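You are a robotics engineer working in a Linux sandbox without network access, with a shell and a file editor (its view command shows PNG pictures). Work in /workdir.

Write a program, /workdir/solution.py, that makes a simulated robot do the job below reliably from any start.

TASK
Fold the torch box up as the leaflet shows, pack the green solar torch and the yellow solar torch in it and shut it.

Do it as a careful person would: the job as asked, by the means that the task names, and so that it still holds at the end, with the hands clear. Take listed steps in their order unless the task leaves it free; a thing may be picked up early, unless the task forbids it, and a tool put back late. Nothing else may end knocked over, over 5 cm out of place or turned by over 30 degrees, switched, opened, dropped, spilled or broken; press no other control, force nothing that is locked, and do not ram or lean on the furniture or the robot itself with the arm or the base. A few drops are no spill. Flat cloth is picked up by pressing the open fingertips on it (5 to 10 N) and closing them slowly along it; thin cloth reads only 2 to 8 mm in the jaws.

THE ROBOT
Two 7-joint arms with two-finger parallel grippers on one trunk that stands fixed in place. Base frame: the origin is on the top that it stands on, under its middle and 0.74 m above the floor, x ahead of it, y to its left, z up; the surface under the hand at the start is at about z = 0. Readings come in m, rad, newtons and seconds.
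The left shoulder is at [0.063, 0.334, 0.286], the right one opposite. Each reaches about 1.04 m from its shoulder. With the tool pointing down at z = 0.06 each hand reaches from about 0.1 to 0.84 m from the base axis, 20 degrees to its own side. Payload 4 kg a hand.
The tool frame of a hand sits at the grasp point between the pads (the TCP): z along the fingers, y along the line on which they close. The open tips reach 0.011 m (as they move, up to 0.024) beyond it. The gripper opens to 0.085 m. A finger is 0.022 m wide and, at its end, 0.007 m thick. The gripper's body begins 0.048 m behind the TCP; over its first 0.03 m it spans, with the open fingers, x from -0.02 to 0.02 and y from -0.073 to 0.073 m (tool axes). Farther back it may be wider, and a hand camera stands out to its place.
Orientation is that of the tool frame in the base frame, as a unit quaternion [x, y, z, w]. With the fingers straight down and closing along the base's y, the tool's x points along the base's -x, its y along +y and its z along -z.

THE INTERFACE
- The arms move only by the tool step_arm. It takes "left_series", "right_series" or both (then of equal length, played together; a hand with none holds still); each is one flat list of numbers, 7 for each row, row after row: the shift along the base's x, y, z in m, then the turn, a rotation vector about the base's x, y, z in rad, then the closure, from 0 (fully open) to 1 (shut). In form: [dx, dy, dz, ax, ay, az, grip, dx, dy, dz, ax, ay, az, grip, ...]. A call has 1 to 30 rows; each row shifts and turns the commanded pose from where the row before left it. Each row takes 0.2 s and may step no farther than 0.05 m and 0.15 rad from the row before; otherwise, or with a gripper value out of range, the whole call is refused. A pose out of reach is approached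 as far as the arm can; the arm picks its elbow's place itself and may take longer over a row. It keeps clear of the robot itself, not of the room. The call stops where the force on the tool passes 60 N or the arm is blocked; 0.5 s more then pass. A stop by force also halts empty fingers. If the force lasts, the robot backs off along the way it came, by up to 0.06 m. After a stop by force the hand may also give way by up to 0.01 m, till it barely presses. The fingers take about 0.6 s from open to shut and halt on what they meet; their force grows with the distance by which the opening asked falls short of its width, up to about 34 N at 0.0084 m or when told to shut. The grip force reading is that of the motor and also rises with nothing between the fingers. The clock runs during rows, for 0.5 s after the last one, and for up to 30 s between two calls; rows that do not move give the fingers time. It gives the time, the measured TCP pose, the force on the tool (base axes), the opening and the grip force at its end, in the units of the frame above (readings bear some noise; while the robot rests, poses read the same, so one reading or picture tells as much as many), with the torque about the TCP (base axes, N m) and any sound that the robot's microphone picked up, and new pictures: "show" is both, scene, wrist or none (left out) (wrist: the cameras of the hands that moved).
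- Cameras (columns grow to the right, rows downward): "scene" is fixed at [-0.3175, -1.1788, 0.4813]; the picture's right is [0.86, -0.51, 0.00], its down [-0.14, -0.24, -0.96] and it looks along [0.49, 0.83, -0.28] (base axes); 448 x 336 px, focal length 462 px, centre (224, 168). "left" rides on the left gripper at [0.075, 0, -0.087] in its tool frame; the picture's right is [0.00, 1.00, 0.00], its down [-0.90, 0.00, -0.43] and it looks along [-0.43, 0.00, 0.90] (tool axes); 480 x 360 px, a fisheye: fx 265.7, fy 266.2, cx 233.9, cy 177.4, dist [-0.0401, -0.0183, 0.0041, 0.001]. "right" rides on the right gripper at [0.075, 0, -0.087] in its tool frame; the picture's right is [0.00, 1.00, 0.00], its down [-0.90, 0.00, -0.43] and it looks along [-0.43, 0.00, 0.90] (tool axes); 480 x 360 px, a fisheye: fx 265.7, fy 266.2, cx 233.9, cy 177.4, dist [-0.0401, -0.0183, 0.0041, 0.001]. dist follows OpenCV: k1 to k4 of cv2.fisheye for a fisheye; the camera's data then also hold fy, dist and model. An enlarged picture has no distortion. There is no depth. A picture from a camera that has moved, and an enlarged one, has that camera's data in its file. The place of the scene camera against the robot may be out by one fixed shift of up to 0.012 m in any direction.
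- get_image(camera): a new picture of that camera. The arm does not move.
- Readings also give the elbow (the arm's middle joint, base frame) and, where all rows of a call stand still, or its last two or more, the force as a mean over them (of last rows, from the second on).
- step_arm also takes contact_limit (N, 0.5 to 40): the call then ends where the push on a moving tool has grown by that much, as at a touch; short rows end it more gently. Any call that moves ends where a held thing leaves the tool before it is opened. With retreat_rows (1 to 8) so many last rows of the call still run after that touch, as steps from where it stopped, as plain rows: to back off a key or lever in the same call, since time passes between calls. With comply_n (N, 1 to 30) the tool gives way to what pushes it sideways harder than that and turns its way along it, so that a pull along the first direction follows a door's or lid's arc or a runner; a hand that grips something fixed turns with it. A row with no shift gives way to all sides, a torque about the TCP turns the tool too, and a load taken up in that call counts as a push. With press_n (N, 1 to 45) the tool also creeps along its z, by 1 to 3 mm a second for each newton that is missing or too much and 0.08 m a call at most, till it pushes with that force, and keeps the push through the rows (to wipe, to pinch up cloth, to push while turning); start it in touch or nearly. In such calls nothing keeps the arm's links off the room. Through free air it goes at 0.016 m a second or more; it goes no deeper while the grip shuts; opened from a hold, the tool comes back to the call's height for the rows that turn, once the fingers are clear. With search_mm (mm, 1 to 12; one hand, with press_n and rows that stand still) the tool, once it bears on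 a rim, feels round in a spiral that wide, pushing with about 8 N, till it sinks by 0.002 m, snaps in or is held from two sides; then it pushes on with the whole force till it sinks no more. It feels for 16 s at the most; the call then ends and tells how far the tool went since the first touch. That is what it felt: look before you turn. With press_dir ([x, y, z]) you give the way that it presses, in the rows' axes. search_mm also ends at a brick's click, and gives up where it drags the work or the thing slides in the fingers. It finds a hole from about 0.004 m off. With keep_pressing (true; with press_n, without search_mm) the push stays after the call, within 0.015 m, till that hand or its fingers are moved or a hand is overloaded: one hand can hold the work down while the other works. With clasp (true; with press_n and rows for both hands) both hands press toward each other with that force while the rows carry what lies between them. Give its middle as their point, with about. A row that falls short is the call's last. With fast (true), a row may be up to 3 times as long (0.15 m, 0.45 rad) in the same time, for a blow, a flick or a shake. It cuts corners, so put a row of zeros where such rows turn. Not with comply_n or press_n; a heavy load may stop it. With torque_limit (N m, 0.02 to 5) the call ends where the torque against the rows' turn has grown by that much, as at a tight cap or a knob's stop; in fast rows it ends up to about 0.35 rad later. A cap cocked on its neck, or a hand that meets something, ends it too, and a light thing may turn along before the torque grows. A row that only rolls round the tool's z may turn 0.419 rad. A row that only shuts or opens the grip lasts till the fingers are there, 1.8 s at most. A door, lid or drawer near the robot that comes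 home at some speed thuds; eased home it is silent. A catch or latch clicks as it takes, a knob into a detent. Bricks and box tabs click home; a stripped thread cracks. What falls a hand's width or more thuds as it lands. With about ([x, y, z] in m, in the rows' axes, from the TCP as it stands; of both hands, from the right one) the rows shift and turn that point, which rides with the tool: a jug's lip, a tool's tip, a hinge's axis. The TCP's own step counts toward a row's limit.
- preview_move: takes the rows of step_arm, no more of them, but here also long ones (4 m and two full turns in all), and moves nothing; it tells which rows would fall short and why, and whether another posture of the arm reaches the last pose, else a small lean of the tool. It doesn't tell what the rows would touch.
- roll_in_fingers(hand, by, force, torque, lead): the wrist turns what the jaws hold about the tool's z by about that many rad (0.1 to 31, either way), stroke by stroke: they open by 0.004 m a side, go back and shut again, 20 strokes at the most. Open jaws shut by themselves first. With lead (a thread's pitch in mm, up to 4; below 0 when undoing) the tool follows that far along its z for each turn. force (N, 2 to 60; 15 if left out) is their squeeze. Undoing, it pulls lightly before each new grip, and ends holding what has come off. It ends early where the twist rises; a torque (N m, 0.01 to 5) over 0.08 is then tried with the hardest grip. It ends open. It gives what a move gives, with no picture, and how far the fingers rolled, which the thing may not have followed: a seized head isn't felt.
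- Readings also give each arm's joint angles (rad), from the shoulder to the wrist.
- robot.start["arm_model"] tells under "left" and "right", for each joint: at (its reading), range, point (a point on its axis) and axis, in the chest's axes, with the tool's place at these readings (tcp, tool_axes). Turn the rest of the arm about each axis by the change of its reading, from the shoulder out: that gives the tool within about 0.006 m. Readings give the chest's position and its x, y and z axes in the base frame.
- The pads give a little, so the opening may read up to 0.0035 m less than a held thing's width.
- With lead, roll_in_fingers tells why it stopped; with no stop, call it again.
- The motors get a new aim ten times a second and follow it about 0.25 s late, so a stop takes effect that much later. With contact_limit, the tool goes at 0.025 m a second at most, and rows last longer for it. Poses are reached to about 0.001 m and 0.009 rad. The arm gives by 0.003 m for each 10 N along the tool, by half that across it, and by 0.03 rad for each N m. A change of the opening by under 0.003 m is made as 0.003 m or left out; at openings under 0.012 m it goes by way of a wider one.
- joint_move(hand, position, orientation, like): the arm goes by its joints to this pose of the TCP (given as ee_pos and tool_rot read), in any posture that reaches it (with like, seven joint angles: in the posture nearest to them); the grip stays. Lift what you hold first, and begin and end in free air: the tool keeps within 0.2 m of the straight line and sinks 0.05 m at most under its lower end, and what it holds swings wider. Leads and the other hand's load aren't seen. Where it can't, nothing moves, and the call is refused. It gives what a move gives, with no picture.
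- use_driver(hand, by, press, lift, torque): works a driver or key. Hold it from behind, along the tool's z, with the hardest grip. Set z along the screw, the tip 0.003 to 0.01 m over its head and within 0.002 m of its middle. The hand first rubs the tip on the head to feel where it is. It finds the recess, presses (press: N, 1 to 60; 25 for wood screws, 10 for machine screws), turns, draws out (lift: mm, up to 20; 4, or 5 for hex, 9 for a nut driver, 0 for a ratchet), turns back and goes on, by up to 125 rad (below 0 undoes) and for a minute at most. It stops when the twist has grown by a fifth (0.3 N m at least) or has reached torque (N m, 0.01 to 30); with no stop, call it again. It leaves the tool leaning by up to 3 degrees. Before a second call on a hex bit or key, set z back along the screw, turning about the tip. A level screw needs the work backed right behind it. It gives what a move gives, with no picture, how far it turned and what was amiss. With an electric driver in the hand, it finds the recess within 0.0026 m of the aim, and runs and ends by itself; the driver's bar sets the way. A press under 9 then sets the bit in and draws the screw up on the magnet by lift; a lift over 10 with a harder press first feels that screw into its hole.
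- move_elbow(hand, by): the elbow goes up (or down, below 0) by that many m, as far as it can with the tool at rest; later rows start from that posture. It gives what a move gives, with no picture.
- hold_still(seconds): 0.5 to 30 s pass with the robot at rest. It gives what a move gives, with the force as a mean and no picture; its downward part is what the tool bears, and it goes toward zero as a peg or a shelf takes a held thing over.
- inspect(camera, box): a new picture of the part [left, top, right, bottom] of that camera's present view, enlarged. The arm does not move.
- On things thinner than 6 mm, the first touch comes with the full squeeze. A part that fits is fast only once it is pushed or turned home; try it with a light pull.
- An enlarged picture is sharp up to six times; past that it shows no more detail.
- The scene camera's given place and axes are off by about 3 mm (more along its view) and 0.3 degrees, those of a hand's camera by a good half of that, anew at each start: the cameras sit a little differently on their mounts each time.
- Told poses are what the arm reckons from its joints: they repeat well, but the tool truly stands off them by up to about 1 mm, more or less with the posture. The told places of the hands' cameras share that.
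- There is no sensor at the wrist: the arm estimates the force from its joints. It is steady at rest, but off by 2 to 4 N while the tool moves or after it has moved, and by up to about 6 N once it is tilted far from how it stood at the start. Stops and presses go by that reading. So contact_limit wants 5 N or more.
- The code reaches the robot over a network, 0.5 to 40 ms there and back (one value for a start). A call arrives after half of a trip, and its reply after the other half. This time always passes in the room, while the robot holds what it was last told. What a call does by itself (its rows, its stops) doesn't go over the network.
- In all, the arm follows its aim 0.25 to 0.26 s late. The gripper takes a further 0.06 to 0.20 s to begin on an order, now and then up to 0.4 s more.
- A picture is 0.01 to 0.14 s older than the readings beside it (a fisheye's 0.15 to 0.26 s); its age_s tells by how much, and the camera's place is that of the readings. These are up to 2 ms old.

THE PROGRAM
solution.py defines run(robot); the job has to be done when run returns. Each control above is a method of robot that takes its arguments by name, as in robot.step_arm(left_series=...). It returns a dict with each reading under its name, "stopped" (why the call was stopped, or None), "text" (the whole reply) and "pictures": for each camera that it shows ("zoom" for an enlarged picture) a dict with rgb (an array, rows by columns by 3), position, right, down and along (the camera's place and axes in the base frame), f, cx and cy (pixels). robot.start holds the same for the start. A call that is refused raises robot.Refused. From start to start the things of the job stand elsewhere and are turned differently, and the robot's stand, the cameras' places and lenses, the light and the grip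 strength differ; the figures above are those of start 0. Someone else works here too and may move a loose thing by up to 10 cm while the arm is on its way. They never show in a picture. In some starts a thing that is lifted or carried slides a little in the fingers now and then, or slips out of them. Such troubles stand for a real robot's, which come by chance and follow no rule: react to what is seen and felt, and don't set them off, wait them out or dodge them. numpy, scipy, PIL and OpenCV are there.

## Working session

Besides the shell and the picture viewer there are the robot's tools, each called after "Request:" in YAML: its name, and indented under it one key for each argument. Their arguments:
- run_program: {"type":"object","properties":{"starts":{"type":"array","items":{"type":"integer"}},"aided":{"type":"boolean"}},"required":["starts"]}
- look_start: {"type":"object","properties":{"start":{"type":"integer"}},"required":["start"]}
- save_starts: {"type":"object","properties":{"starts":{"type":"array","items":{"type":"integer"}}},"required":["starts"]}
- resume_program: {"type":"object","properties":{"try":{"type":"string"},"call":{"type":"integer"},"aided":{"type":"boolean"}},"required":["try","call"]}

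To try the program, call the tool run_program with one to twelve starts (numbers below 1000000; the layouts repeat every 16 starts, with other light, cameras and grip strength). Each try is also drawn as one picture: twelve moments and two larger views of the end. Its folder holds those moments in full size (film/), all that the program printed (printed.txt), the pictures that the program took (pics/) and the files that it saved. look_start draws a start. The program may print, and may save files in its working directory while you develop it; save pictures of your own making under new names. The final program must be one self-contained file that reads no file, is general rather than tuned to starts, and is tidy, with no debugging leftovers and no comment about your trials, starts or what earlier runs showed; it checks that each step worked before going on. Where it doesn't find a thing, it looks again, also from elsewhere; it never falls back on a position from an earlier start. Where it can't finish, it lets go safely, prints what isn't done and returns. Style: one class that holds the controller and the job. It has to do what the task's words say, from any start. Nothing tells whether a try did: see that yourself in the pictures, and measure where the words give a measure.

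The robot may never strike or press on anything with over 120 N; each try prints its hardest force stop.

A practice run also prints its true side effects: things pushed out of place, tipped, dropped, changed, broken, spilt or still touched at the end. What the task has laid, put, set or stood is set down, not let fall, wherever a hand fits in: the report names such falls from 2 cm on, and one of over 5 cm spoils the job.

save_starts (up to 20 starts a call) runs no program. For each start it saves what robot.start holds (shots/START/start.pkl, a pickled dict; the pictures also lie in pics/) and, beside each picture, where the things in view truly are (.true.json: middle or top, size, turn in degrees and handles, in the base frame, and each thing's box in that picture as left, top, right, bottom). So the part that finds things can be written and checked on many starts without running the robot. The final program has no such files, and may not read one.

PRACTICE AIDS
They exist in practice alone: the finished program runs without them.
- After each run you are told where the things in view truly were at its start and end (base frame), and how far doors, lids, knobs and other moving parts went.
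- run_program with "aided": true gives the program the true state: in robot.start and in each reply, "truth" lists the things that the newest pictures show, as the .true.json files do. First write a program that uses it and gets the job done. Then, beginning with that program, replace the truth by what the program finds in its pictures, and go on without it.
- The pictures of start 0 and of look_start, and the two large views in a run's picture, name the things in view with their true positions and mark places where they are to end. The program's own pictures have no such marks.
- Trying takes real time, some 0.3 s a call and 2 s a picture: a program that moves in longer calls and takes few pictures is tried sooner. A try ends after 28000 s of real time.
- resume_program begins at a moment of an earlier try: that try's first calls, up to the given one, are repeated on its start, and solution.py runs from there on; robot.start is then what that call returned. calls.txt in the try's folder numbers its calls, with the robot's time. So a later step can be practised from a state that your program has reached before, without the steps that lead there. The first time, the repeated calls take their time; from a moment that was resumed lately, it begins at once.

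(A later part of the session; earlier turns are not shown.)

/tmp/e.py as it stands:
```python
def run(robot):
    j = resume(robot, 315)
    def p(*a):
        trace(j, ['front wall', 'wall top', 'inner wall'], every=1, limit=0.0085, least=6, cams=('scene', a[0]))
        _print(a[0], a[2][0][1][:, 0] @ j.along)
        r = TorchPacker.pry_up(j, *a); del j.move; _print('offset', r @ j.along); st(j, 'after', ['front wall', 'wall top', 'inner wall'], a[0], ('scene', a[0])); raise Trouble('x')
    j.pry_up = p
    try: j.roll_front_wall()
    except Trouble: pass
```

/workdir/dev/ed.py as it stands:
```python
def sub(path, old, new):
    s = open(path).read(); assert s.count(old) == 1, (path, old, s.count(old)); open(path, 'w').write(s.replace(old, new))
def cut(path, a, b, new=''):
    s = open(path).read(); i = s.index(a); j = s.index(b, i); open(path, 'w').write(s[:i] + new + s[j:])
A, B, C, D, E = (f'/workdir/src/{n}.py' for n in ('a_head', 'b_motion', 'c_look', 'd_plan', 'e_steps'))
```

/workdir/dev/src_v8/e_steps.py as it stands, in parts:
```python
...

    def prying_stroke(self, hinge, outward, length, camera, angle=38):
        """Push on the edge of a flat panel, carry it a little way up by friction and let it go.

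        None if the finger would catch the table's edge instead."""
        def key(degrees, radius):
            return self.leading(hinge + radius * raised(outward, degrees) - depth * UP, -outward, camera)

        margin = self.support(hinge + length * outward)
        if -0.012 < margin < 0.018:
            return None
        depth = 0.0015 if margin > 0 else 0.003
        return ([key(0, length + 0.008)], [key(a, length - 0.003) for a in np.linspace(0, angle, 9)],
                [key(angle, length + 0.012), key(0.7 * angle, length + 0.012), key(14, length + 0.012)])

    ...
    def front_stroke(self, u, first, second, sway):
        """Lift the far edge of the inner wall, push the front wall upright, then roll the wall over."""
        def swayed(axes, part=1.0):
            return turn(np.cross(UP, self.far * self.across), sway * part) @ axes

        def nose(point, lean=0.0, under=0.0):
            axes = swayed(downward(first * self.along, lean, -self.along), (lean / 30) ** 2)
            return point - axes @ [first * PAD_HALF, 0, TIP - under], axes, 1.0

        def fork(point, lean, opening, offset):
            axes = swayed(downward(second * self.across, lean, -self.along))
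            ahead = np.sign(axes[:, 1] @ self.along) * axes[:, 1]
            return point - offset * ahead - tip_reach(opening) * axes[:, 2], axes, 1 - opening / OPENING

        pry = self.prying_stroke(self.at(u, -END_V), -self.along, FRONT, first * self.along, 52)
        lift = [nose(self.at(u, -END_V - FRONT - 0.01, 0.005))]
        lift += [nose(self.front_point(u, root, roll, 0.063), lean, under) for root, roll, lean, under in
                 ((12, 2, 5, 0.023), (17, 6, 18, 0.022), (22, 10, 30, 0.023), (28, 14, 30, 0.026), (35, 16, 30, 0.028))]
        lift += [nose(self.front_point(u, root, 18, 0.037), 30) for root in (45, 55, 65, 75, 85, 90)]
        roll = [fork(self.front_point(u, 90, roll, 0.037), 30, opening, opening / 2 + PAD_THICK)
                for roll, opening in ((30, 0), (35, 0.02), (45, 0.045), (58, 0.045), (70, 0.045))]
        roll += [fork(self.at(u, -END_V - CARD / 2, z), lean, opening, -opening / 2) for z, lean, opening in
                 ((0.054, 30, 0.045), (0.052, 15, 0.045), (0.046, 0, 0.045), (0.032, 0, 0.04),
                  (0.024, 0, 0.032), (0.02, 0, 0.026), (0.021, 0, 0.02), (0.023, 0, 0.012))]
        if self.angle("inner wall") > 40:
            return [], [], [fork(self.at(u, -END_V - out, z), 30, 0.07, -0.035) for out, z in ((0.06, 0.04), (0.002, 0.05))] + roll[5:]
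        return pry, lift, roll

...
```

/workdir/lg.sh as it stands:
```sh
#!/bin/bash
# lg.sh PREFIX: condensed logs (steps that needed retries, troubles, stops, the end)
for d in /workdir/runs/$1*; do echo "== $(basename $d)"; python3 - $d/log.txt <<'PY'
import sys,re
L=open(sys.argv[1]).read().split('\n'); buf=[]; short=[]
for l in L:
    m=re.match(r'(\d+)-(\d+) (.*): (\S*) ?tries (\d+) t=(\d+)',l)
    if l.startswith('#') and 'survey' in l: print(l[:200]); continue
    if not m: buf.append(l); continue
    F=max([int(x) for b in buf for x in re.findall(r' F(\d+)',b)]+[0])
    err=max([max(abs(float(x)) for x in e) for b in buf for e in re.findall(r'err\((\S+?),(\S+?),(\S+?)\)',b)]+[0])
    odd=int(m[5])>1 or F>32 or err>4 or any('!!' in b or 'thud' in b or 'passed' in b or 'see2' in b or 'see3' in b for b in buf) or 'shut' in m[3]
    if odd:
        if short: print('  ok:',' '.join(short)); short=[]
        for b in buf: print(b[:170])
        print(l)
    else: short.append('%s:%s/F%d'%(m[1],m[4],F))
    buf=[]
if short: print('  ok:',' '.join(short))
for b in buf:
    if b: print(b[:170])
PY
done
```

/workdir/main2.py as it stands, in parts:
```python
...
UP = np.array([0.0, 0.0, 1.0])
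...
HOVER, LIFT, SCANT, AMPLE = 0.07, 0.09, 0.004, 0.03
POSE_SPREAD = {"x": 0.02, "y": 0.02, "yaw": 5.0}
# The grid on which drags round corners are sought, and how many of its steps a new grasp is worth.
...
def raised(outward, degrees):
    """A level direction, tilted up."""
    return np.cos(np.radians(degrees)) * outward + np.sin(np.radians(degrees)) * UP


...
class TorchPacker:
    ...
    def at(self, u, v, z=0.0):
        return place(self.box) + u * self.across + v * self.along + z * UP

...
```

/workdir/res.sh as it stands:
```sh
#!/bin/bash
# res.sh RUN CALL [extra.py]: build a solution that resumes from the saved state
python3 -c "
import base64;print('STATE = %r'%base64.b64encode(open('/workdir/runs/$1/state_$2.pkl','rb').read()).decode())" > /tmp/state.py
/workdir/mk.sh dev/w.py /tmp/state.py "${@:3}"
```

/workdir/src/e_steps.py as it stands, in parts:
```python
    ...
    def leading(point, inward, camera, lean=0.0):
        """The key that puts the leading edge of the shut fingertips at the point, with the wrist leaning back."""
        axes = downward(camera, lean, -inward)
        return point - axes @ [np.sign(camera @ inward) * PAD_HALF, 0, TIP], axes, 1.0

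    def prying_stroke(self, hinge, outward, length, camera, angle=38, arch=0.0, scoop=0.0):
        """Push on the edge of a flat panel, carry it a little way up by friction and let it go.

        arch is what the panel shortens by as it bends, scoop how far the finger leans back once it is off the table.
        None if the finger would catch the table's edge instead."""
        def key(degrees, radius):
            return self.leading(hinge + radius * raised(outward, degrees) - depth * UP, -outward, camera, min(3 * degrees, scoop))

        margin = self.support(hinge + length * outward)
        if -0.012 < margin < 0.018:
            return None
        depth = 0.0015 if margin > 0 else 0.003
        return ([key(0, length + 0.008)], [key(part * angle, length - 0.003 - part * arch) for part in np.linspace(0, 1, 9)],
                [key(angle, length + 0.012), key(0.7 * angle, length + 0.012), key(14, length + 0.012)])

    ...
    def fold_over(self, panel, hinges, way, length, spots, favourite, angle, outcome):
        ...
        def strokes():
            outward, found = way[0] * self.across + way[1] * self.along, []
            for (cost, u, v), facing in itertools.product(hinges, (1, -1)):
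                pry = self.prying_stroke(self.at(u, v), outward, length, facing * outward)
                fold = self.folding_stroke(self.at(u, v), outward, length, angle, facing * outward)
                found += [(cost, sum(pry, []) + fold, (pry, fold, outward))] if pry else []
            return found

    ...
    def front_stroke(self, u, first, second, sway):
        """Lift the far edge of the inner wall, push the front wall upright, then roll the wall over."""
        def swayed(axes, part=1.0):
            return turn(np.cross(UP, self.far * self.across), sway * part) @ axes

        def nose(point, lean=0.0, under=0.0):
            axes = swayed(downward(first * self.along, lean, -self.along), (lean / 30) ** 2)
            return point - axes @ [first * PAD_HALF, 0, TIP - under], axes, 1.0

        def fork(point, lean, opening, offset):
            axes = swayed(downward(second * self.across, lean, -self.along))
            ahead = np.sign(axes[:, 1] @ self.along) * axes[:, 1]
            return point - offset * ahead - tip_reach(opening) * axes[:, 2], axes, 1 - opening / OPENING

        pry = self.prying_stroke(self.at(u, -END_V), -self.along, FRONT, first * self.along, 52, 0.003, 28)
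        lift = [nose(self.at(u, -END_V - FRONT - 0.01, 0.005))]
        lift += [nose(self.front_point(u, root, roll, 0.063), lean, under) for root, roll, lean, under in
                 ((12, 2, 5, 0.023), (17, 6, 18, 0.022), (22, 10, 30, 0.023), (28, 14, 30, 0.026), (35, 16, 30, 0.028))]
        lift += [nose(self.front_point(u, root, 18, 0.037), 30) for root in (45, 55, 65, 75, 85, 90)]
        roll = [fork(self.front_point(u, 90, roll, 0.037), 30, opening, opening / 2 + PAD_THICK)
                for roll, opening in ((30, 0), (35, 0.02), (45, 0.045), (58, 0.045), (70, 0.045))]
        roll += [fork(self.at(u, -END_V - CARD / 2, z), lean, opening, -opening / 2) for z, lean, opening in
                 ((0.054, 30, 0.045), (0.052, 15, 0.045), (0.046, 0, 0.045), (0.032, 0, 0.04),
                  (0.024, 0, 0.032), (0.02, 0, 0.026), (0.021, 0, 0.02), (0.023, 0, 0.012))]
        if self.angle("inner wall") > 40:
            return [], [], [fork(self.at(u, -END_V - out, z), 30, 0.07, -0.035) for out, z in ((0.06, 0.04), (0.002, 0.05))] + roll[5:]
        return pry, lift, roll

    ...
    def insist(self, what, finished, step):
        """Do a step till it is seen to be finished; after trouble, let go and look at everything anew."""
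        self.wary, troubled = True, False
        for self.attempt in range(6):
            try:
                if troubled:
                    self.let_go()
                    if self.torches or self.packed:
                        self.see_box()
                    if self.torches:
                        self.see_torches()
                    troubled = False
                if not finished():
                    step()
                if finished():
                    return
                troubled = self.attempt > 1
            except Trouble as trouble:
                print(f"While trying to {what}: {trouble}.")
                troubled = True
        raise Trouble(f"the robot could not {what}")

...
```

Request:
resume_program:
  try: "102_start215"
  call: 315
  aided: true

```text
start 215: the program ran to its end; ended at 762 s after 82 calls; force stops 0; side effects: twin box is still touched; picture: runs/113_start215/film.png
truly, at the start (base frame, m): torch box middle [0.097, -0.155, 0.001], turned -177.0 degrees; green solar torch middle [0.186, -0.618, 0.024], turned 62.0 degrees; torch box inside top [0.097, -0.156, 0.002], turned -177.0 degrees; yellow solar torch middle [0.03, 0.169, 0.024], turned 95.0 degrees; torch box left front ear middle [0.228, -0.039, 0.001], turned to -0.0 degrees (shut 90.0, open 0.0); torch box left side middle [0.234, -0.148, 0.001], turned to 0.0 degrees (shut 90.0, open 0.0); torch box left back ear middle [0.238, -0.257, 0.001], turned to 0.0 degrees (shut 90.0, open 0.0); torch box lid flap middle [0.112, -0.488, 0.001], turned to -0.0 degrees (shut 90.0, open 0.0); torch box front wall middle [0.092, -0.039, 0.001], turned to -0.0 degrees (shut 90.0, open 0.0); torch box wall top middle [0.091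, -0.004, 0.001], turned to -0.0 degrees (shut 90.0, open 0.0); torch box inner wall middle [0.089, 0.031, 0.001], turned to -0.0 degrees (shut 90.0, open 0.0); solar lid middle [0.067, -0.95, 0.005], turned 90.0 degrees; mirror cone middle [-0.063, -0.95, 0.009], turned 90.0 degrees
truly, at the end (base frame, m): torch box middle [0.27, -0.061, 0.001], turned 168.0 degrees; torch box inside top [0.27, -0.063, 0.002], turned 168.0 degrees; yellow solar torch middle [0.03, 0.169, 0.024], turned 95.0 degrees; torch box right back ear middle [0.18, -0.124, 0.034], turned to 88.9 degrees (shut 90.0, open 0.0); torch box back wall middle [0.245, -0.174, 0.001], turned to 0.1 degrees (shut 90.0, open 0.0); torch box inner wall middle [0.309, 0.116, 0.03], turned to 0.2 degrees (shut 90.0, open 0.0); torch box left back ear middle [0.325, -0.155, 0.034], turned to 89.5 degrees (shut 90.0, open 0.0); torch box right side middle [0.169, -0.039, 0.034], turned to 89.6 degrees (shut 90.0, open 0.0); torch box wall top middle [0.301, 0.083, 0.02], turned to -0.0 degrees (shut 90.0, open 0.0); torch box front wall middle [0.294, 0.05, 0.01], turned to 16.4 degrees (shut 90.0, open 0.0); torch box left side middle [0.371, -0.084, 0.034], turned to 89.6 degrees (shut 90.0, open 0.0); torch box right front ear middle [0.215, 0.033, 0.034], turned to 89.0 degrees (shut 90.0, open 0.0); torch box lid middle [0.222, -0.283, 0.001], turned to -0.1 degrees (shut 90.0, open 0.0); torch box left front ear middle [0.36, 0.001, 0.034], turned to 89.9 degrees (shut 90.0, open 0.0); torch box right lid wing middle [0.098, -0.26, 0.001], turned to 0.2 degrees (shut 90.0, open 0.0); torch box left lid wing middle [0.344, -0.314, 0.001], turned to -0.0 degrees (shut 90.0, open 0.0)
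truly, parts that move: torch box left front ear turns from 90 (shut) to 0 (open) degrees: -0 at the start, -0 to 90 on the way, 89.9 at the end; torch box left side turns from 90 (shut) to 0 (open) degrees: 0 at the start, 0 to 89.6 on the way, 89.6 at the end; torch box left back ear turns from 90 (shut) to 0 (open) degrees: 0 at the start, 0 to 89.6 on the way, 89.5 at the end; torch box lid flap turns from 90 (shut) to 0 (open) degrees: -0 at the start, -0 to -0 on the way, 0 at the end; torch box front wall turns from 90 (shut) to 0 (open) degrees: -0 at the start, -0 to 43.7 on the way, 16.4 at the end; torch box wall top turns from 90 (shut) to 0 (open) degrees: -0 at the start, -0.1 to 9.8 on the way, -0 at the end; torch box inner wall turns from 90 (shut) to 0 (open) degrees: -0 at the start, -0 to 9.2 on the way, 0.2 at the end; torch box right back ear turns from 90 (shut) to 0 (open) degrees: 88.9 at the start, 88.9 to 88.9 on the way, 88.9 at the end
left 0.999999999999
#369 k0 [-0.0, -0.1, 0.1] loc [ -20.6 -228.8   20. ] F [2. 8. 3.] w 0.0 g 17.2 clicks 0
#372 k1 [1.1, 5.0, 5.0] loc [ -21.  -233.2   29.7] F [1. 8. 1.] w 0.0 g 17.3 clicks 0
#375 k2 [7.7, 6.1, 5.8] loc [ -21.5 -230.8   41.5] F [-1.  2.  1.] w 0.0 g 17.2 clicks 0
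#378 k3 [12.8, 7.4, 6.9] loc [ -21.  -226.2   55.8] F [0. 3. 1.] w 0.0 g 17.0 clicks 0
#381 k4 [17.4, 9.3, 8.7] loc [ -21. -220.   69.] F [-1.  2.  0.] w 0.0 g 16.3 clicks 0
#384 k5 [23.3, 9.8, 9.2] loc [ -21.2 -212.3   82.2] F [-1.  0.  1.] w 0.0 g 17.1 clicks 0
#387 k6 [30.5, 9.4, 8.8] loc [ -21.7 -202.9   93.9] F [ 0. -0.  0.] w 0.0 g 17.0 clicks 0
#390 k7 [37.3, 9.0, 8.5] loc [ -21.1 -192.8  105.3] F [-1.  2.  0.] w 0.0 g 16.9 clicks 0
#393 k8 [43.7, 8.6, 8.1] loc [ -20.7 -181.9  113.6] F [-0.  2.  1.] w 0.0 g 16.6 clicks 0
offset -0.0008166626855282053
#397 after [16.4, -0.0, 0.2] loc [ -20.9 -244.9   47.6] F [0. 2. 2.] w 0.0 g 21.9 clicks 0
```

```bash
cd /workdir; PYTHONPATH=dev python3 - <<'EOF'
from ed import *
sub(E, "first * self.along, 52, 0.003, 28)", "first * self.along, 52, 0.003, 20)")
EOF
./res.sh 102_start215 315 dev/x.py /tmp/e.py
```

```text
(no output)
```

Request:
resume_program:
  try: "102_start215"
  call: 315
  aided: true

```text
start 215: the program ran to its end; ended at 769 s after 85 calls; force stops 0; side effects: twin box is still touched; picture: runs/114_start215/film.png
truly, at the start (base frame, m): torch box middle [0.097, -0.155, 0.001], turned -177.0 degrees; green solar torch middle [0.186, -0.618, 0.024], turned 62.0 degrees; torch box inside top [0.097, -0.156, 0.002], turned -177.0 degrees; yellow solar torch middle [0.03, 0.169, 0.024], turned 95.0 degrees; torch box left front ear middle [0.228, -0.039, 0.001], turned to -0.0 degrees (shut 90.0, open 0.0); torch box left side middle [0.234, -0.148, 0.001], turned to 0.0 degrees (shut 90.0, open 0.0); torch box left back ear middle [0.238, -0.257, 0.001], turned to 0.0 degrees (shut 90.0, open 0.0); torch box lid flap middle [0.112, -0.488, 0.001], turned to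 -0.0 degrees (shut 90.0, open 0.0); torch box front wall middle [0.092, -0.039, 0.001], turned to -0.0 degrees (shut 90.0, open 0.0); torch box wall top middle [0.091, -0.004, 0.001], turned to -0.0 degrees (shut 90.0, open 0.0); torch box inner wall middle [0.089, 0.031, 0.001], turned to -0.0 degrees (shut 90.0, open 0.0); solar lid middle [0.067, -0.95, 0.005], turned 90.0 degrees; mirror cone middle [-0.063, -0.95, 0.009], turned 90.0 degrees
truly, at the end (base frame, m): torch box middle [0.27, -0.061, 0.001], turned 168.0 degrees; torch box inside top [0.27, -0.062, 0.002], turned 168.0 degrees; yellow solar torch middle [0.03, 0.169, 0.024], turned 95.0 degrees; torch box right back ear middle [0.18, -0.123, 0.034], turned to 88.9 degrees (shut 90.0, open 0.0); torch box back wall middle [0.245, -0.173, 0.001], turned to 0.1 degrees (shut 90.0, open 0.0); torch box inner wall middle [0.309, 0.116, 0.03], turned to 0.2 degrees (shut 90.0, open 0.0); torch box left back ear middle [0.325, -0.155, 0.034], turned to 89.5 degrees (shut 90.0, open 0.0); torch box right side middle [0.169, -0.038, 0.034], turned to 89.8 degrees (shut 90.0, open 0.0); torch box wall top middle [0.302, 0.084, 0.02], turned to -0.1 degrees (shut 90.0, open 0.0); torch box front wall middle [0.294, 0.051, 0.01], turned to 16.2 degrees (shut 90.0, open 0.0); torch box left side middle [0.371, -0.083, 0.034], turned to 89.6 degrees (shut 90.0, open 0.0); torch box right front ear middle [0.215, 0.034, 0.034], turned to 89.0 degrees (shut 90.0, open 0.0); torch box lid middle [0.221, -0.282, 0.001], turned to -0.1 degrees (shut 90.0, open 0.0); torch box left front ear middle [0.36, 0.001, 0.034], turned to 89.9 degrees (shut 90.0, open 0.0); torch box right lid wing middle [0.097, -0.259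, 0.001], turned to 0.2 degrees (shut 90.0, open 0.0); torch box left lid wing middle [0.343, -0.313, 0.001], turned to -0.0 degrees (shut 90.0, open 0.0)
truly, parts that move: torch box left front ear turns from 90 (shut) to 0 (open) degrees: -0 at the start, -0 to 90 on the way, 89.9 at the end; torch box left side turns from 90 (shut) to 0 (open) degrees: 0 at the start, 0 to 89.6 on the way, 89.6 at the end; torch box left back ear turns from 90 (shut) to 0 (open) degrees: 0 at the start, 0 to 89.6 on the way, 89.5 at the end; torch box lid flap turns from 90 (shut) to 0 (open) degrees: -0 at the start, -0 to -0 on the way, 0 at the end; torch box front wall turns from 90 (shut) to 0 (open) degrees: -0 at the start, -0 to 43.6 on the way, 16.2 at the end; torch box wall top turns from 90 (shut) to 0 (open) degrees: -0 at the start, -0.1 to 11.9 on the way, -0.1 at the end; torch box inner wall turns from 90 (shut) to 0 (open) degrees: -0 at the start, -0 to 11.3 on the way, 0.2 at the end; torch box right back ear turns from 90 (shut) to 0 (open) degrees: 88.9 at the start, 88.9 to 88.9 on the way, 88.9 at the end
left 0.9999999999989999
#372 k0 [-0.0, -0.1, 0.1] loc [ -20.1 -228.3   21.6] F [3. 8. 2.] w 0.0 g 16.7 clicks 0
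#375 k1 [0.7, 5.5, 5.4] loc [ -20.6 -233.8   31.4] F [2. 8. 1.] w 0.0 g 17.2 clicks 0
#378 k2 [3.0, 10.0, 9.8] loc [ -20.5 -229.9   46. ] F [0. 6. 2.] w 0.0 g 17.0 clicks 0
#381 k3 [9.3, 10.8, 10.4] loc [ -20.5 -224.4   59.6] F [0. 4. 2.] w 0.0 g 16.8 clicks 0
#384 k4 [15.6, 11.7, 11.0] loc [ -20.4 -217.2   73.4] F [2. 4. 1.] w 0.0 g 17.0 clicks 0
#387 k5 [21.9, 11.9, 11.3] loc [ -20.4 -209.7   86.4] F [-1.  3.  2.] w 0.0 g 17.2 clicks 0
#390 k6 [29.4, 11.0, 10.4] loc [ -20.3 -200.4   98.5] F [1. 3. 0.] w 0.0 g 17.1 clicks 0
#393 k7 [36.7, 9.9, 9.4] loc [ -20.4 -190.6  108.7] F [-0.  2.  2.] w 0.0 g 16.0 clicks 0
#396 k8 [43.5, 9.6, 9.0] loc [ -20.3 -179.2  118. ] F [1. 2. 1.] w 0.0 g 16.6 clicks 0
offset -0.000432017469407555
#400 after [16.2, -0.1, 0.2] loc [ -20.4 -242.7   51.9] F [-1.  0.  3.] w 0.0 g 22.3 clicks 0
```

```bash
cd /workdir; cp dev/src_v8/e_steps.py src/e_steps.py; PYTHONPATH=dev python3 - <<'EOF'
from ed import *
sub(E, '''    def prying_stroke(self, hinge, outward, length, camera, angle=38):
        """Push on the edge of a flat panel, carry it a little way up by friction and let it go.

        None if the finger would catch the table's edge instead."""
        def key(degrees, radius):
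            return self.leading(hinge + radius * raised(outward, degrees) - depth * UP, -outward, camera)
''', '''    def prying_stroke(self, hinge, outward, length, finger, angle=38, arch=0.0):
        """Push on the edge of a flat panel, carry it a little way up by friction and let it go.

        finger makes the key for a point and an angle of the panel; arch is what the panel shortens by as it bends.
        None if the finger would catch the table's edge instead."""
        def key(degrees, radius):
            return finger(hinge + radius * raised(outward, degrees) - depth * UP, degrees)
''')
sub(E, "[key(a, length - 0.003) for a in np.linspace(0, angle, 9)]", "[key(part * angle, length - 0.003 - part * arch) for part in np.linspace(0, 1, 9)]")
sub(E, '''                pry = self.prying_stroke(self.at(u, v), outward, length, facing * outward)
''', '''                pry = self.prying_stroke(self.at(u, v), outward, length, lambda point, _: self.leading(point, -outward, facing * outward))
''')
sub(E, "FRONT, first * self.along, 52)", "FRONT, lambda point, a: nose(point, min(3 * a, 24)), 52, 0.003)")
EOF
./res.sh 102_start215 315 dev/x.py /tmp/e.py
```

```text
(no output)
```

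Request:
resume_program:
  try: "102_start215"
  call: 315
  aided: true

```text
start 215: the program ran to its end; ended at 696 s after 48 calls; force stops 0; side effects: twin box is still touched; picture: runs/115_start215/film.png
truly, at the start (base frame, m): torch box middle [0.097, -0.155, 0.001], turned -177.0 degrees; green solar torch middle [0.186, -0.618, 0.024], turned 62.0 degrees; torch box inside top [0.097, -0.156, 0.002], turned -177.0 degrees; yellow solar torch middle [0.03, 0.169, 0.024], turned 95.0 degrees; torch box left front ear middle [0.228, -0.039, 0.001], turned to -0.0 degrees (shut 90.0, open 0.0); torch box left side middle [0.234, -0.148, 0.001], turned to 0.0 degrees (shut 90.0, open 0.0); torch box left back ear middle [0.238, -0.257, 0.001], turned to 0.0 degrees (shut 90.0, open 0.0); torch box lid flap middle [0.112, -0.488, 0.001], turned to -0.0 degrees (shut 90.0, open 0.0); torch box front wall middle [0.092, -0.039, 0.001], turned to -0.0 degrees (shut 90.0, open 0.0); torch box wall top middle [0.091, -0.004, 0.001], turned to -0.0 degrees (shut 90.0, open 0.0); torch box inner wall middle [0.089, 0.031, 0.001], turned to -0.0 degrees (shut 90.0, open 0.0); solar lid middle [0.067, -0.95, 0.005], turned 90.0 degrees; mirror cone middle [-0.063, -0.95, 0.009], turned 90.0 degrees
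truly, at the end (base frame, m): torch box middle [0.269, -0.031, 0.001], turned -179.0 degrees; green solar torch middle [0.186, -0.618, 0.024], turned 62.0 degrees; torch box inside top [0.269, -0.032, 0.002], turned -179.0 degrees; yellow solar torch middle [0.03, 0.169, 0.024], turned 95.0 degrees; torch box right back ear middle [0.196, -0.112, 0.034], turned to 88.9 degrees (shut 90.0, open 0.0); torch box inner wall middle [0.265, 0.154, 0.01], turned to 0.8 degrees (shut 90.0, open 0.0); torch box back wall middle [0.271, -0.146, 0.001], turned to 0.1 degrees (shut 90.0, open 0.0); torch box right side middle [0.165, -0.033, 0.034], turned to 89.8 degrees (shut 90.0, open 0.0); torch box wall top middle [0.265, 0.12, 0.005], turned to 4.4 degrees (shut 90.0, open 0.0); torch box left back ear middle [0.345, -0.109, 0.034], turned to 89.5 degrees (shut 90.0, open 0.0); torch box right front ear middle [0.193, 0.048, 0.034], turned to 89.1 degrees (shut 90.0, open 0.0); torch box left side middle [0.372, -0.028, 0.034], turned to 89.6 degrees (shut 90.0, open 0.0); torch box front wall middle [0.266, 0.085, 0.003], turned to 3.3 degrees (shut 90.0, open 0.0); torch box left front ear middle [0.341, 0.051, 0.034], turned to 90.0 degrees (shut 90.0, open 0.0); torch box lid middle [0.274, -0.257, 0.001], turned to -0.1 degrees (shut 90.0, open 0.0); torch box right lid wing middle [0.148, -0.264, 0.001], turned to 0.2 degrees (shut 90.0, open 0.0)
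truly, parts that move: torch box left front ear turns from 90 (shut) to 0 (open) degrees: -0 at the start, -0 to 90 on the way, 90 at the end; torch box left side turns from 90 (shut) to 0 (open) degrees: 0 at the start, 0 to 89.6 on the way, 89.6 at the end; torch box left back ear turns from 90 (shut) to 0 (open) degrees: 0 at the start, 0 to 89.6 on the way, 89.5 at the end; torch box lid flap turns from 90 (shut) to 0 (open) degrees: -0 at the start, -0 to -0 on the way, -0 at the end; torch box front wall turns from 90 (shut) to 0 (open) degrees: -0 at the start, -0 to 19.1 on the way, 3.3 at the end; torch box wall top turns from 90 (shut) to 0 (open) degrees: -0 at the start, -0.1 to 23 on the way, 4.4 at the end; torch box inner wall turns from 90 (shut) to 0 (open) degrees: -0 at the start, -0 to 16.2 on the way, 0.8 at the end; torch box right back ear turns from 90 (shut) to 0 (open) degrees: 88.9 at the start, 88.9 to 88.9 on the way, 88.9 at the end
left 0.999999999999
#335 k0 [-0.0, -0.1, 0.1] loc [ -20.2 -228.6   23.9] F [ 1. 11.  8.] w 0.0 g 17.1 clicks 0
#338 k1 [-0.0, 5.2, 5.5] loc [ -21.9 -234.6   31.5] F [-1. 12.  2.] w 0.0 g 17.2 clicks 0
#341 k2 [0.5, 11.6, 11.5] loc [ -22.4 -231.8   45.1] F [-1.  6.  2.] w 0.0 g 17.0 clicks 0
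#344 k3 [3.8, 14.9, 14.8] loc [ -22.6 -226.2   59.3] F [-1.  5.  4.] w 0.0 g 17.0 clicks 0
#347 k4 [9.0, 16.9, 15.1] loc [ -22.6 -220.1   72.6] F [-2.  5.  0.] w 0.0 g 17.1 clicks 0
#350 k5 [13.8, 20.1, 15.5] loc [ -22.6 -212.2   85.6] F [-2.  4.  0.] w 0.0 g 21.6 clicks 0
#353 k6 [19.1, 23.0, 16.2] loc [ -22.4 -202.1   97.9] F [-1.  4.  2.] w 0.0 g 21.2 clicks 0
#356 k7 [3.3, 4.4, 0.8] loc [ -23.9 -191.9  108.1] F [-2.  0.  1.] w 0.0 g 21.4 clicks 0
#359 k8 [3.3, 4.4, 0.8] loc [ -22.8 -180.9  117.1] F [0. 1. 2.] w 0.0 g 21.6 clicks 0
offset -0.0005967805871391407
#363 after [3.3, 4.4, 0.8] loc [ -22.7 -244.8   51.3] F [1. 0. 0.] w 0.0 g 21.6 clicks 0
```

```bash
cd /workdir; cp dev/src_v8/e_steps.py src/e_steps.py; PYTHONPATH=dev python3 - <<'EOF'
from ed import *
sub(E, '''    def prying_stroke(self, hinge, outward, length, camera, angle=38):
        """Push on the edge of a flat panel, carry it a little way up by friction and let it go.

        None if the finger would catch the table's edge instead."""''', '''    def prying_stroke(self, hinge, outward, length, camera, angle=38, arch=0.0):
        """Push on the edge of a flat panel, carry it a little way up by friction and let it go.

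        arch is what the panel shortens by as it bends. None if the finger would catch the table's edge instead."""''')
sub(E, "[key(a, length - 0.003) for a in np.linspace(0, angle, 9)]", "[key(part * angle, length - 0.003 - part * arch) for part in np.linspace(0, 1, 9)]")
sub(E, "first * self.along, 52)", "first * self.along, 52, 0.003)")
sub(E, "for self.attempt in range(6):", "for self.attempt in range(ATTEMPTS):")
sub(A, "POSE_SPREAD = {", "ATTEMPTS = 8\nPOSE_SPREAD = {")
EOF
./mk.sh dev/w.py dev/d.py
```

```text
(no output)
```

Request:
run_program:
  starts: [240,244,249,254]

```text
start 240: the program ran to its end; ended at 1861 s after 883 calls; force stops 0; side effects: twin yellow was dropped, not set down; yellow solar torch was let fall 12 cm into its place; picture: runs/116_start240/film.png
truly, at the start (base frame, m): torch box middle [0.174, -0.157, 0.001], turned 10.0 degrees; green solar torch middle [0.265, 0.233, 0.024], turned -113.0 degrees; torch box inside top [0.174, -0.156, 0.002], turned 10.0 degrees; yellow solar torch middle [0.262, -0.457, 0.024], turned -72.0 degrees; box leaflet middle [0.492, -0.079, 0.133], turned -86.0 degrees; torch box right side middle [0.309, -0.132, 0.001], turned to -0.0 degrees (shut 90.0, open 0.0); torch box right back ear middle [0.288, -0.025, 0.001], turned to 0.0 degrees (shut 90.0, open 0.0); torch box right front ear middle [0.328, -0.24, 0.001], turned to -0.0 degrees (shut 90.0, open 0.0); torch box right lid wing middle [0.256, 0.093, 0.001], turned to 0.0 degrees (shut 90.0, open 0.0)
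truly, at the end (base frame, m): torch box middle [0.245, -0.148, 0.001], turned 0.0 degrees; green solar torch middle [0.244, -0.176, 0.026], turned -91.0 degrees; torch box inside top [0.245, -0.147, 0.002], turned 0.0 degrees; yellow solar torch middle [0.244, -0.101, 0.028], turned -101.0 degrees; lantern globe middle [0.313, 0.72, 0.03], turned -90.0 degrees; lantern foot middle [0.263, 0.86, 0.02], turned -90.0 degrees; torch box wall top middle [0.245, -0.228, 0.067], turned to 86.5 degrees (shut 90.0, open 0.0); torch box front wall middle [0.245, -0.231, 0.034], turned to 89.6 degrees (shut 90.0, open 0.0); torch box inner wall middle [0.245, -0.225, 0.035], turned to 92.8 degrees (shut 90.0, open 0.0); torch box lid flap middle [0.245, -0.222, 0.037], turned to 87.9 degrees (shut 90.0, open 0.0)
truly, parts that move: torch box right side turns from 90 (shut) to 0 (open) degrees: -0 at the start, -0 to 156 on the way, 89.8 at the end; torch box right back ear turns from 90 (shut) to 0 (open) degrees: 0 at the start, -51.8 to 149.5 on the way, 89.5 at the end; torch box right front ear turns from 90 (shut) to 0 (open) degrees: -0 at the start, -51.8 to 150.7 on the way, 89.6 at the end; torch box right lid wing turns from 90 (shut) to 0 (open) degrees: 0 at the start, 0 to 157.2 on the way, 92.5 at the end; torch box inner wall turns from 90 (shut) to 0 (open) degrees: -0 at the start, -0.3 to 107.5 on the way, 92.8 at the end; torch box back wall turns from 90 (shut) to 0 (open) degrees: -0 at the start, -0.6 to 90.4 on the way, 88.2 at the end; torch box front wall turns from 90 (shut) to 0 (open) degrees: -0 at the start, -0 to 90.4 on the way, 89.6 at the end; torch box wall top turns from 90 (shut) to 0 (open) degrees: -0 at the start, -0 to 101.5 on the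 way, 86.5 at the end
While trying to find the blank and the torches: the blank is not in sight.
While trying to fold the right back ear in: the box is not where it was.
While trying to fold the right front ear in: the box is not where it was.
While trying to roll the front wall into its slots: the box is not where it was.
While trying to raise the back wall: the box is not where it was.
While trying to pack the second torch: the held thing left the tool (faked).
While trying to shut the lid: the box is not where it was.
The box is folded, packed and shut.

start 244: the program ran to its end; ended at 1022 s after 495 calls; force stops 0; side effects: none; picture: runs/116_start244/film.png
truly, at the start (base frame, m): torch box middle [0.114, 0.154, 0.001], turned 173.0 degrees; green solar torch middle [0.236, -0.257, 0.024], turned 97.0 degrees; torch box inside top [0.114, 0.153, 0.002], turned 173.0 degrees; yellow solar torch middle [0.209, 0.522, 0.024], turned 64.0 degrees; torch box left side middle [0.25, 0.137, 0.001], turned to 0.0 degrees (shut 90.0, open 0.0); torch box left back ear middle [0.236, 0.029, 0.001], turned to 0.0 degrees (shut 90.0, open 0.0); torch box left front ear middle [0.263, 0.245, 0.001], turned to -0.0 degrees (shut 90.0, open 0.0); torch box left lid wing middle [0.211, -0.091, 0.001], turned to 0.0 degrees (shut 90.0, open 0.0); torch box inner wall middle [0.137, 0.338, 0.001], turned to -0.0 degrees (shut 90.0, open 0.0); torch box back wall middle [0.1, 0.039, 0.001], turned to -0.0 degrees (shut 90.0, open 0.0)
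truly, at the end (base frame, m): torch box middle [0.372, -0.013, -0.675], turned 151.0 degrees; green solar torch middle [0.22, 0.661, 0.024], turned -90.0 degrees; torch box inside top [0.373, -0.012, -0.676], turned 151.0 degrees; yellow solar torch middle [0.209, 0.522, 0.024], turned 64.0 degrees; solar lid middle [0.117, -0.6, 0.005], turned 90.0 degrees; mirror cone middle [-0.013, -0.6, 0.009], turned 90.0 degrees; lantern globe middle [-0.013, -0.72, 0.03], turned 90.0 degrees; lantern foot middle [0.037, -0.86, 0.02], turned 90.0 degrees
truly, parts that move: torch box left side turns from 90 (shut) to 0 (open) degrees: 0 at the start, 0 to 148.5 on the way, 60.4 at the end; torch box left back ear turns from 90 (shut) to 0 (open) degrees: 0 at the start, -63.8 to 0 on the way, -63.8 at the end; torch box left front ear turns from 90 (shut) to 0 (open) degrees: -0 at the start, -25.4 to -0 on the way, -11 at the end; torch box left lid wing turns from 90 (shut) to 0 (open) degrees: 0 at the start, 0 to 0 on the way, 0 at the end; torch box inner wall turns from 90 (shut) to 0 (open) degrees: -0 at the start, -0 to -0 on the way, 0 at the end; torch box back wall turns from 90 (shut) to 0 (open) degrees: -0 at the start, -0 to 8 on the way, 8 at the end; torch box wall top turns from 90 (shut) to 0 (open) degrees: -0 at the start, -0 to -0 on the way, 0 at the end; torch box front wall turns from 90 (shut) to 0 (open) degrees: -0 at the start, -1.3 to 0.1 on the way, -1.3 at the end
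While trying to find the blank and the torches: the blank is not in sight.
While trying to fold the left back ear in: the box does not look as it should.
While trying to fold the left back ear in: the box does not look as it should.
While trying to fold the left back ear in: the box does not look as it should.
While trying to fold the left back ear in: the box does not look as it should.
While trying to fold the left back ear in: the box does not look as it should.
While trying to fold the left back ear in: the box does not look as it should.
While trying to fold the left back ear in: the box does not look as it should.
While trying to fold the left back ear in: the box does not look as it should.
Not done: the robot could not fold the left back ear in, and the steps after that are left.

start 249: the program ran to its end; ended at 2110 s after 1020 calls; force stops 0; side effects: none; picture: runs/116_start249/film.png
truly, at the start (base frame, m): torch box middle [0.267, -0.111, 0.001], turned 180.0 degrees; green solar torch middle [0.152, -0.587, 0.024], turned 118.0 degrees; torch box inside top [0.267, -0.112, 0.002], turned 180.0 degrees; yellow solar torch middle [0.235, 0.121, 0.024], turned 108.0 degrees; torch box left front ear middle [0.403, -0.002, 0.001], turned to -0.0 degrees (shut 90.0, open 0.0); torch box left side middle [0.403, -0.112, 0.001], turned to -0.0 degrees (shut 90.0, open 0.0); torch box front wall middle [0.267, 0.004, 0.001], turned to -0.0 degrees (shut 90.0, open 0.0); torch box wall top middle [0.267, 0.04, 0.001], turned to -0.0 degrees (shut 90.0, open 0.0); torch box inner wall middle [0.268, 0.075, 0.001], turned to -0.0 degrees (shut 90.0, open 0.0); torch box left back ear middle [0.402, -0.221, 0.001], turned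 to -0.0 degrees (shut 90.0, open 0.0); torch box back wall middle [0.266, -0.226, 0.001], turned to -0.0 degrees (shut 90.0, open 0.0); torch box right front ear middle [0.131, -0.001, 0.001], turned to 0.0 degrees (shut 90.0, open 0.0); mirror cone middle [0.037, -0.95, 0.009], turned 90.0 degrees; torch box right side middle [0.13, -0.11, 0.001], turned to 0.0 degrees (shut 90.0, open 0.0); solar lid middle [0.167, -0.95, 0.005], turned 90.0 degrees
truly, at the end (base frame, m): solar lid middle [0.167, -0.95, 0.005], turned 90.0 degrees; torch box wall top middle [0.241, 0.229, 0.067], turned to 86.5 degrees (shut 90.0, open 0.0); torch box front wall middle [0.241, 0.232, 0.034], turned to 89.6 degrees (shut 90.0, open 0.0); torch box inner wall middle [0.241, 0.226, 0.035], turned to 92.9 degrees (shut 90.0, open 0.0)
truly, parts that move: torch box left front ear turns from 90 (shut) to 0 (open) degrees: -0 at the start, -60.8 to 149.6 on the way, 89.6 at the end; torch box left side turns from 90 (shut) to 0 (open) degrees: -0 at the start, -0 to 158.4 on the way, 90.2 at the end; torch box front wall turns from 90 (shut) to 0 (open) degrees: -0 at the start, -0 to 90.4 on the way, 89.6 at the end; torch box wall top turns from 90 (shut) to 0 (open) degrees: -0 at the start, -0 to 100.4 on the way, 86.5 at the end; torch box inner wall turns from 90 (shut) to 0 (open) degrees: -0 at the start, -0.2 to 108 on the way, 92.9 at the end; torch box left back ear turns from 90 (shut) to 0 (open) degrees: -0 at the start, -60.8 to 149.4 on the way, 89.6 at the end; torch box back wall turns from 90 (shut) to 0 (open) degrees: -0 at the start, -0.6 to 90.4 on the way, 88.3 at the end; torch box right front ear turns from 90 (shut) to 0 (open) degrees: 0 at the start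, -57.3 to 150.9 on the way, 89.6 at the end
While trying to find the blank and the torches: the blank is not in sight.
While trying to raise the right side: the box is not where it was.
While trying to fold the left back ear in: the box is not where it was.
While trying to fold the right back ear in: the box is not where it was.
While trying to fold the left front ear in: the box is not where it was.
While trying to raise the back wall: the box is not where it was.
While trying to crease the left wing: the box is not where it was.
While trying to crease the right wing: the box is not where it was.
While trying to pack the first torch: the box is not where it was.
While trying to pack the second torch: the box is not where it was.
The box is folded, packed and shut.

start 254: the program ran to its end; ended at 1857 s after 857 calls; force stops 0; side effects: none; picture: runs/116_start254/film.png
truly, at the start (base frame, m): torch box middle [0.096, -0.156, 0.001], turned 0.0 degrees; green solar torch middle [0.235, 0.358, 0.024], turned -76.0 degrees; torch box inside top [0.096, -0.155, 0.002], turned 0.0 degrees; yellow solar torch middle [0.267, -0.432, 0.024], turned -123.0 degrees; box leaflet middle [0.475, -0.033, 0.133], turned -98.0 degrees; torch box right back ear middle [0.233, -0.048, 0.001], turned to 0.0 degrees (shut 90.0, open 0.0); torch box right lid wing middle [0.223, 0.074, 0.001], turned to 0.0 degrees (shut 90.0, open 0.0); torch box right side middle [0.233, -0.157, 0.001], turned to -0.0 degrees (shut 90.0, open 0.0); torch box back wall middle [0.097, -0.041, 0.001], turned to -0.0 degrees (shut 90.0, open 0.0); torch box right front ear middle [0.232, -0.266, 0.001], turned to -0.0 degrees (shut 90.0, open 0.0); torch box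 lid middle [0.097, 0.07, 0.001], turned to 0.0 degrees (shut 90.0, open 0.0); torch box lid flap middle [0.097, 0.178, 0.001], turned to -0.0 degrees (shut 90.0, open 0.0); torch box front wall middle [0.096, -0.272, 0.001], turned to -0.0 degrees (shut 90.0, open 0.0)
truly, at the end (base frame, m): torch box middle [0.231, -0.145, 0.001], turned -1.0 degrees; green solar torch middle [0.232, -0.164, 0.026], turned -91.0 degrees; torch box inside top [0.231, -0.144, 0.002], turned -1.0 degrees; yellow solar torch middle [0.233, -0.104, 0.026], turned 89.0 degrees; mirror cone middle [0.313, 0.7, 0.009], turned -90.0 degrees; solar lid middle [0.183, 0.7, 0.005], turned -90.0 degrees; lantern globe middle [0.313, 0.82, 0.03], turned -90.0 degrees; lantern foot middle [0.263, 0.96, 0.02], turned -90.0 degrees; torch box wall top middle [0.229, -0.225, 0.067], turned to 87.1 degrees (shut 90.0, open 0.0); torch box front wall middle [0.229, -0.228, 0.034], turned to 89.6 degrees (shut 90.0, open 0.0); torch box inner wall middle [0.229, -0.223, 0.035], turned to 92.3 degrees (shut 90.0, open 0.0); torch box lid flap middle [0.229, -0.219, 0.036], turned to 87.5 degrees (shut 90.0, open 0.0)
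truly, parts that move: torch box right back ear turns from 90 (shut) to 0 (open) degrees: 0 at the start, -61.3 to 149 on the way, 89.5 at the end; torch box right lid wing turns from 90 (shut) to 0 (open) degrees: 0 at the start, 0 to 156.2 on the way, 91.8 at the end; torch box right side turns from 90 (shut) to 0 (open) degrees: -0 at the start, -0 to 158.6 on the way, 89.5 at the end; torch box back wall turns from 90 (shut) to 0 (open) degrees: -0 at the start, -0.9 to 90.4 on the way, 88.2 at the end; torch box right front ear turns from 90 (shut) to 0 (open) degrees: -0 at the start, -61.3 to 151.2 on the way, 89.6 at the end; torch box lid turns from 90 (shut) to 0 (open) degrees: 0 at the start, -1.5 to 92.5 on the way, 92.5 at the end; torch box lid flap turns from 90 (shut) to 0 (open) degrees: -0 at the start, -0 to 97.5 on the way, 87.5 at the end; torch box front wall turns from 90 (shut) to 0 (open) degrees: -0 at the start, -0 to 90.4 on the way, 89.6 at the end
While trying to find the blank and the torches: the blank is not in sight.
While trying to raise the right side: the box is not where it was.
While trying to roll the front wall into its slots: the box is not where it was.
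While trying to shut the lid: the box is not where it was.
The box is folded, packed and shut.
```

```bash
cd /workdir; ./lg.sh 116 | grep -v -e survey -e twisted -e "see1" -e pry -e torches | cut -c1-150
```

```text
== 116_start240
  ok: 112:r28/F19
  !! FAKE box belief [0.022 0.008] 12
  #175 grasp left w=42.0 [0.253 0.238 0.029] None
162-264 raise the left side: r21 tries 1 t=534
  !! FAKE box belief [-0.057 -0.022] -6
!! While trying to fold the right back ear in: the box is not where it was.
264-322 fold the right back ear in: l30 tries 2 t=659
  ok: 322:r30/F3
  !! FAKE box belief [-0.014  0.012] 12
!! While trying to fold the right front ear in: the box is not where it was.
365-413 fold the right front ear in: r30 tries 2 t=855
  ok: 413:l12/F4
  !! FAKE box belief [-0.021 -0.01 ] 9
!! While trying to roll the front wall into its slots: the box is not where it was.
   [533] heard: click, click
441-544 roll the front wall into its slots: r19 tries 2 t=1116
  !! FAKE box belief [-0.012  0.017] -10
!! While trying to raise the back wall: the box is not where it was.
544-601 raise the back wall: l25 tries 2 t=1227
  ok: 601:l30/F13 632:l30/F14 665:r28/F22
  !! FAKE slide-22
  #750 grasp left w=41.7 [0.539 0.249 0.029] None
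726-765 pack the first torch: r21 tries 1 t=1583
  !! FAKE slipover
  #777 grasp right w=42.0 [ 0.25  -0.461  0.029] None
     slipped at [ 0.257 -0.144  0.17 ]
!! While trying to pack the second torch: the held thing left the tool (faked).
  !! FAKE torch
     [-0.004 -0.017] -1
  #806 grasp right w=37.5 [ 0.272 -0.101  0.029] None
765-820 pack the second torch:  tries 2 t=1699
  !! FAKE box belief [-0.044  0.002] -4
!! While trying to shut the lid: the box is not where it was.
820-877 shut the lid: r23 tries 2 t=1846
!! The box is folded, packed and shut.
== 116_start244
  ok: 111:l15/F30 151:l28/F26
   [261] heard: thud, thud
!! While trying to fold the left back ear in: the box does not look as it should.
!! While trying to fold the left back ear in: the box does not look as it should.
!! While trying to fold the left back ear in: the box does not look as it should.
!! While trying to fold the left back ear in: the box does not look as it should.
!! While trying to fold the left back ear in: the box does not look as it should.
!! While trying to fold the left back ear in: the box does not look as it should.
!! While trying to fold the left back ear in: the box does not look as it should.
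!! While trying to fold the left back ear in: the box does not look as it should.
240-488 fold the left back ear in: r30 tries 8 t=1004
!! Not done: the robot could not fold the left back ear in, and the steps after that are left.
== 116_start249
  ok: 112:r30/F18
  !! FAKE box belief [ 0.091 -0.018] 7
!! While trying to raise the right side: the box is not where it was.
183-250 raise the right side: l24 tries 2 t=489
  !! FAKE box belief [-0.001  0.096] -10
!! While trying to fold the left back ear in: the box is not where it was.
250-312 fold the left back ear in: r30 tries 2 t=607
  !! FAKE box belief [ 0.021 -0.058] -12
!! While trying to fold the right back ear in: the box is not where it was.
312-401 fold the right back ear in: l20 tries 2 t=789
  !! FAKE box belief [0.025 0.006] 15
!! While trying to fold the left front ear in: the box is not where it was.
401-462 fold the left front ear in: l30 tries 2 t=910
  ok: 462:r14/F2 488:l25/F25
  !! FAKE box belief [-0.049 -0.038] -6
!! While trying to raise the back wall: the box is not where it was.
563-613 raise the back wall: r30 tries 2 t=1230
  ok: 613:r30/F12
  !! FAKE box belief [-0.067  0.03 ] 14
!! While trying to crease the left wing: the box is not where it was.
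645-714 crease the left wing: r30 tries 2 t=1444
  !! FAKE box belief [0.054 0.06 ] -12
!! While trying to crease the right wing: the box is not where it was.
714-811 crease the right wing: l25 tries 2 t=1628
  !! FAKE torch
     [0.032 0.032] -2
  !! FAKE box belief [ 0.095 -0.002] 8
!! While trying to pack the first torch: the box is not where it was.
  !! FAKE slide-22
  #873 grasp right w=41.6 [ 0.163 -0.583  0.029] None
811-893 pack the first torch: l23 tries 2 t=1804
  !! FAKE box
     [0.025 0.009] 12
  #906 grasp right w=42.0 [ 0.251 -0.65   0.029] None
!! While trying to pack the second torch: the box is not where it was.
  !! FAKE slide14
  #961 grasp right w=42.8 [ 0.25  -0.648  0.029] None
893-978 pack the second torch:  tries 2 t=1987
978-1017 shut the lid: l24 tries 1 t=2099
!! The box is folded, packed and shut.
== 116_start254
  !! FAKE box belief [0.017 0.057] 11
!! While trying to raise the right side: the box is not where it was.
  #170 grasp right w=41.9 [ 0.255 -0.423  0.029] None
109-235 raise the right side: l28 tries 2 t=460
  !! FAKE box belief [-0.013  0.073] 12
  #244 grasp left w=41.9 [0.22  0.355 0.029] None
235-326 raise the left side: r23 tries 1 t=652
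  ok: 326:l30/F4 349:r27/F4 395:r30/F2 410:l23/F2
  !! FAKE box belief [-0.028  0.06 ] -13
!! While trying to roll the front wall into its slots: the box is not where it was.
   [564] heard: click, click
450-575 roll the front wall into its slots: r21 tries 2 t=1214
  ok: 575:l23/F5 598:l30/F12 630:l30/F15 661:r30/F19
  !! FAKE box
  #749 grasp left w=41.9 [0.51  0.413 0.029] None
725-766 pack the first torch: r23 tries 1 t=1642
  !! FAKE torch
     [-0.007  0.022] 10
  #781 grasp right w=41.9 [ 0.288 -0.502  0.029] None
766-797 pack the second torch:  tries 1 t=1695
  !! FAKE box belief [-0.023 -0.003] -5
!! While trying to shut the lid: the box is not where it was.
797-852 shut the lid: r25 tries 2 t=1844
!! The box is folded, packed and shut.
```

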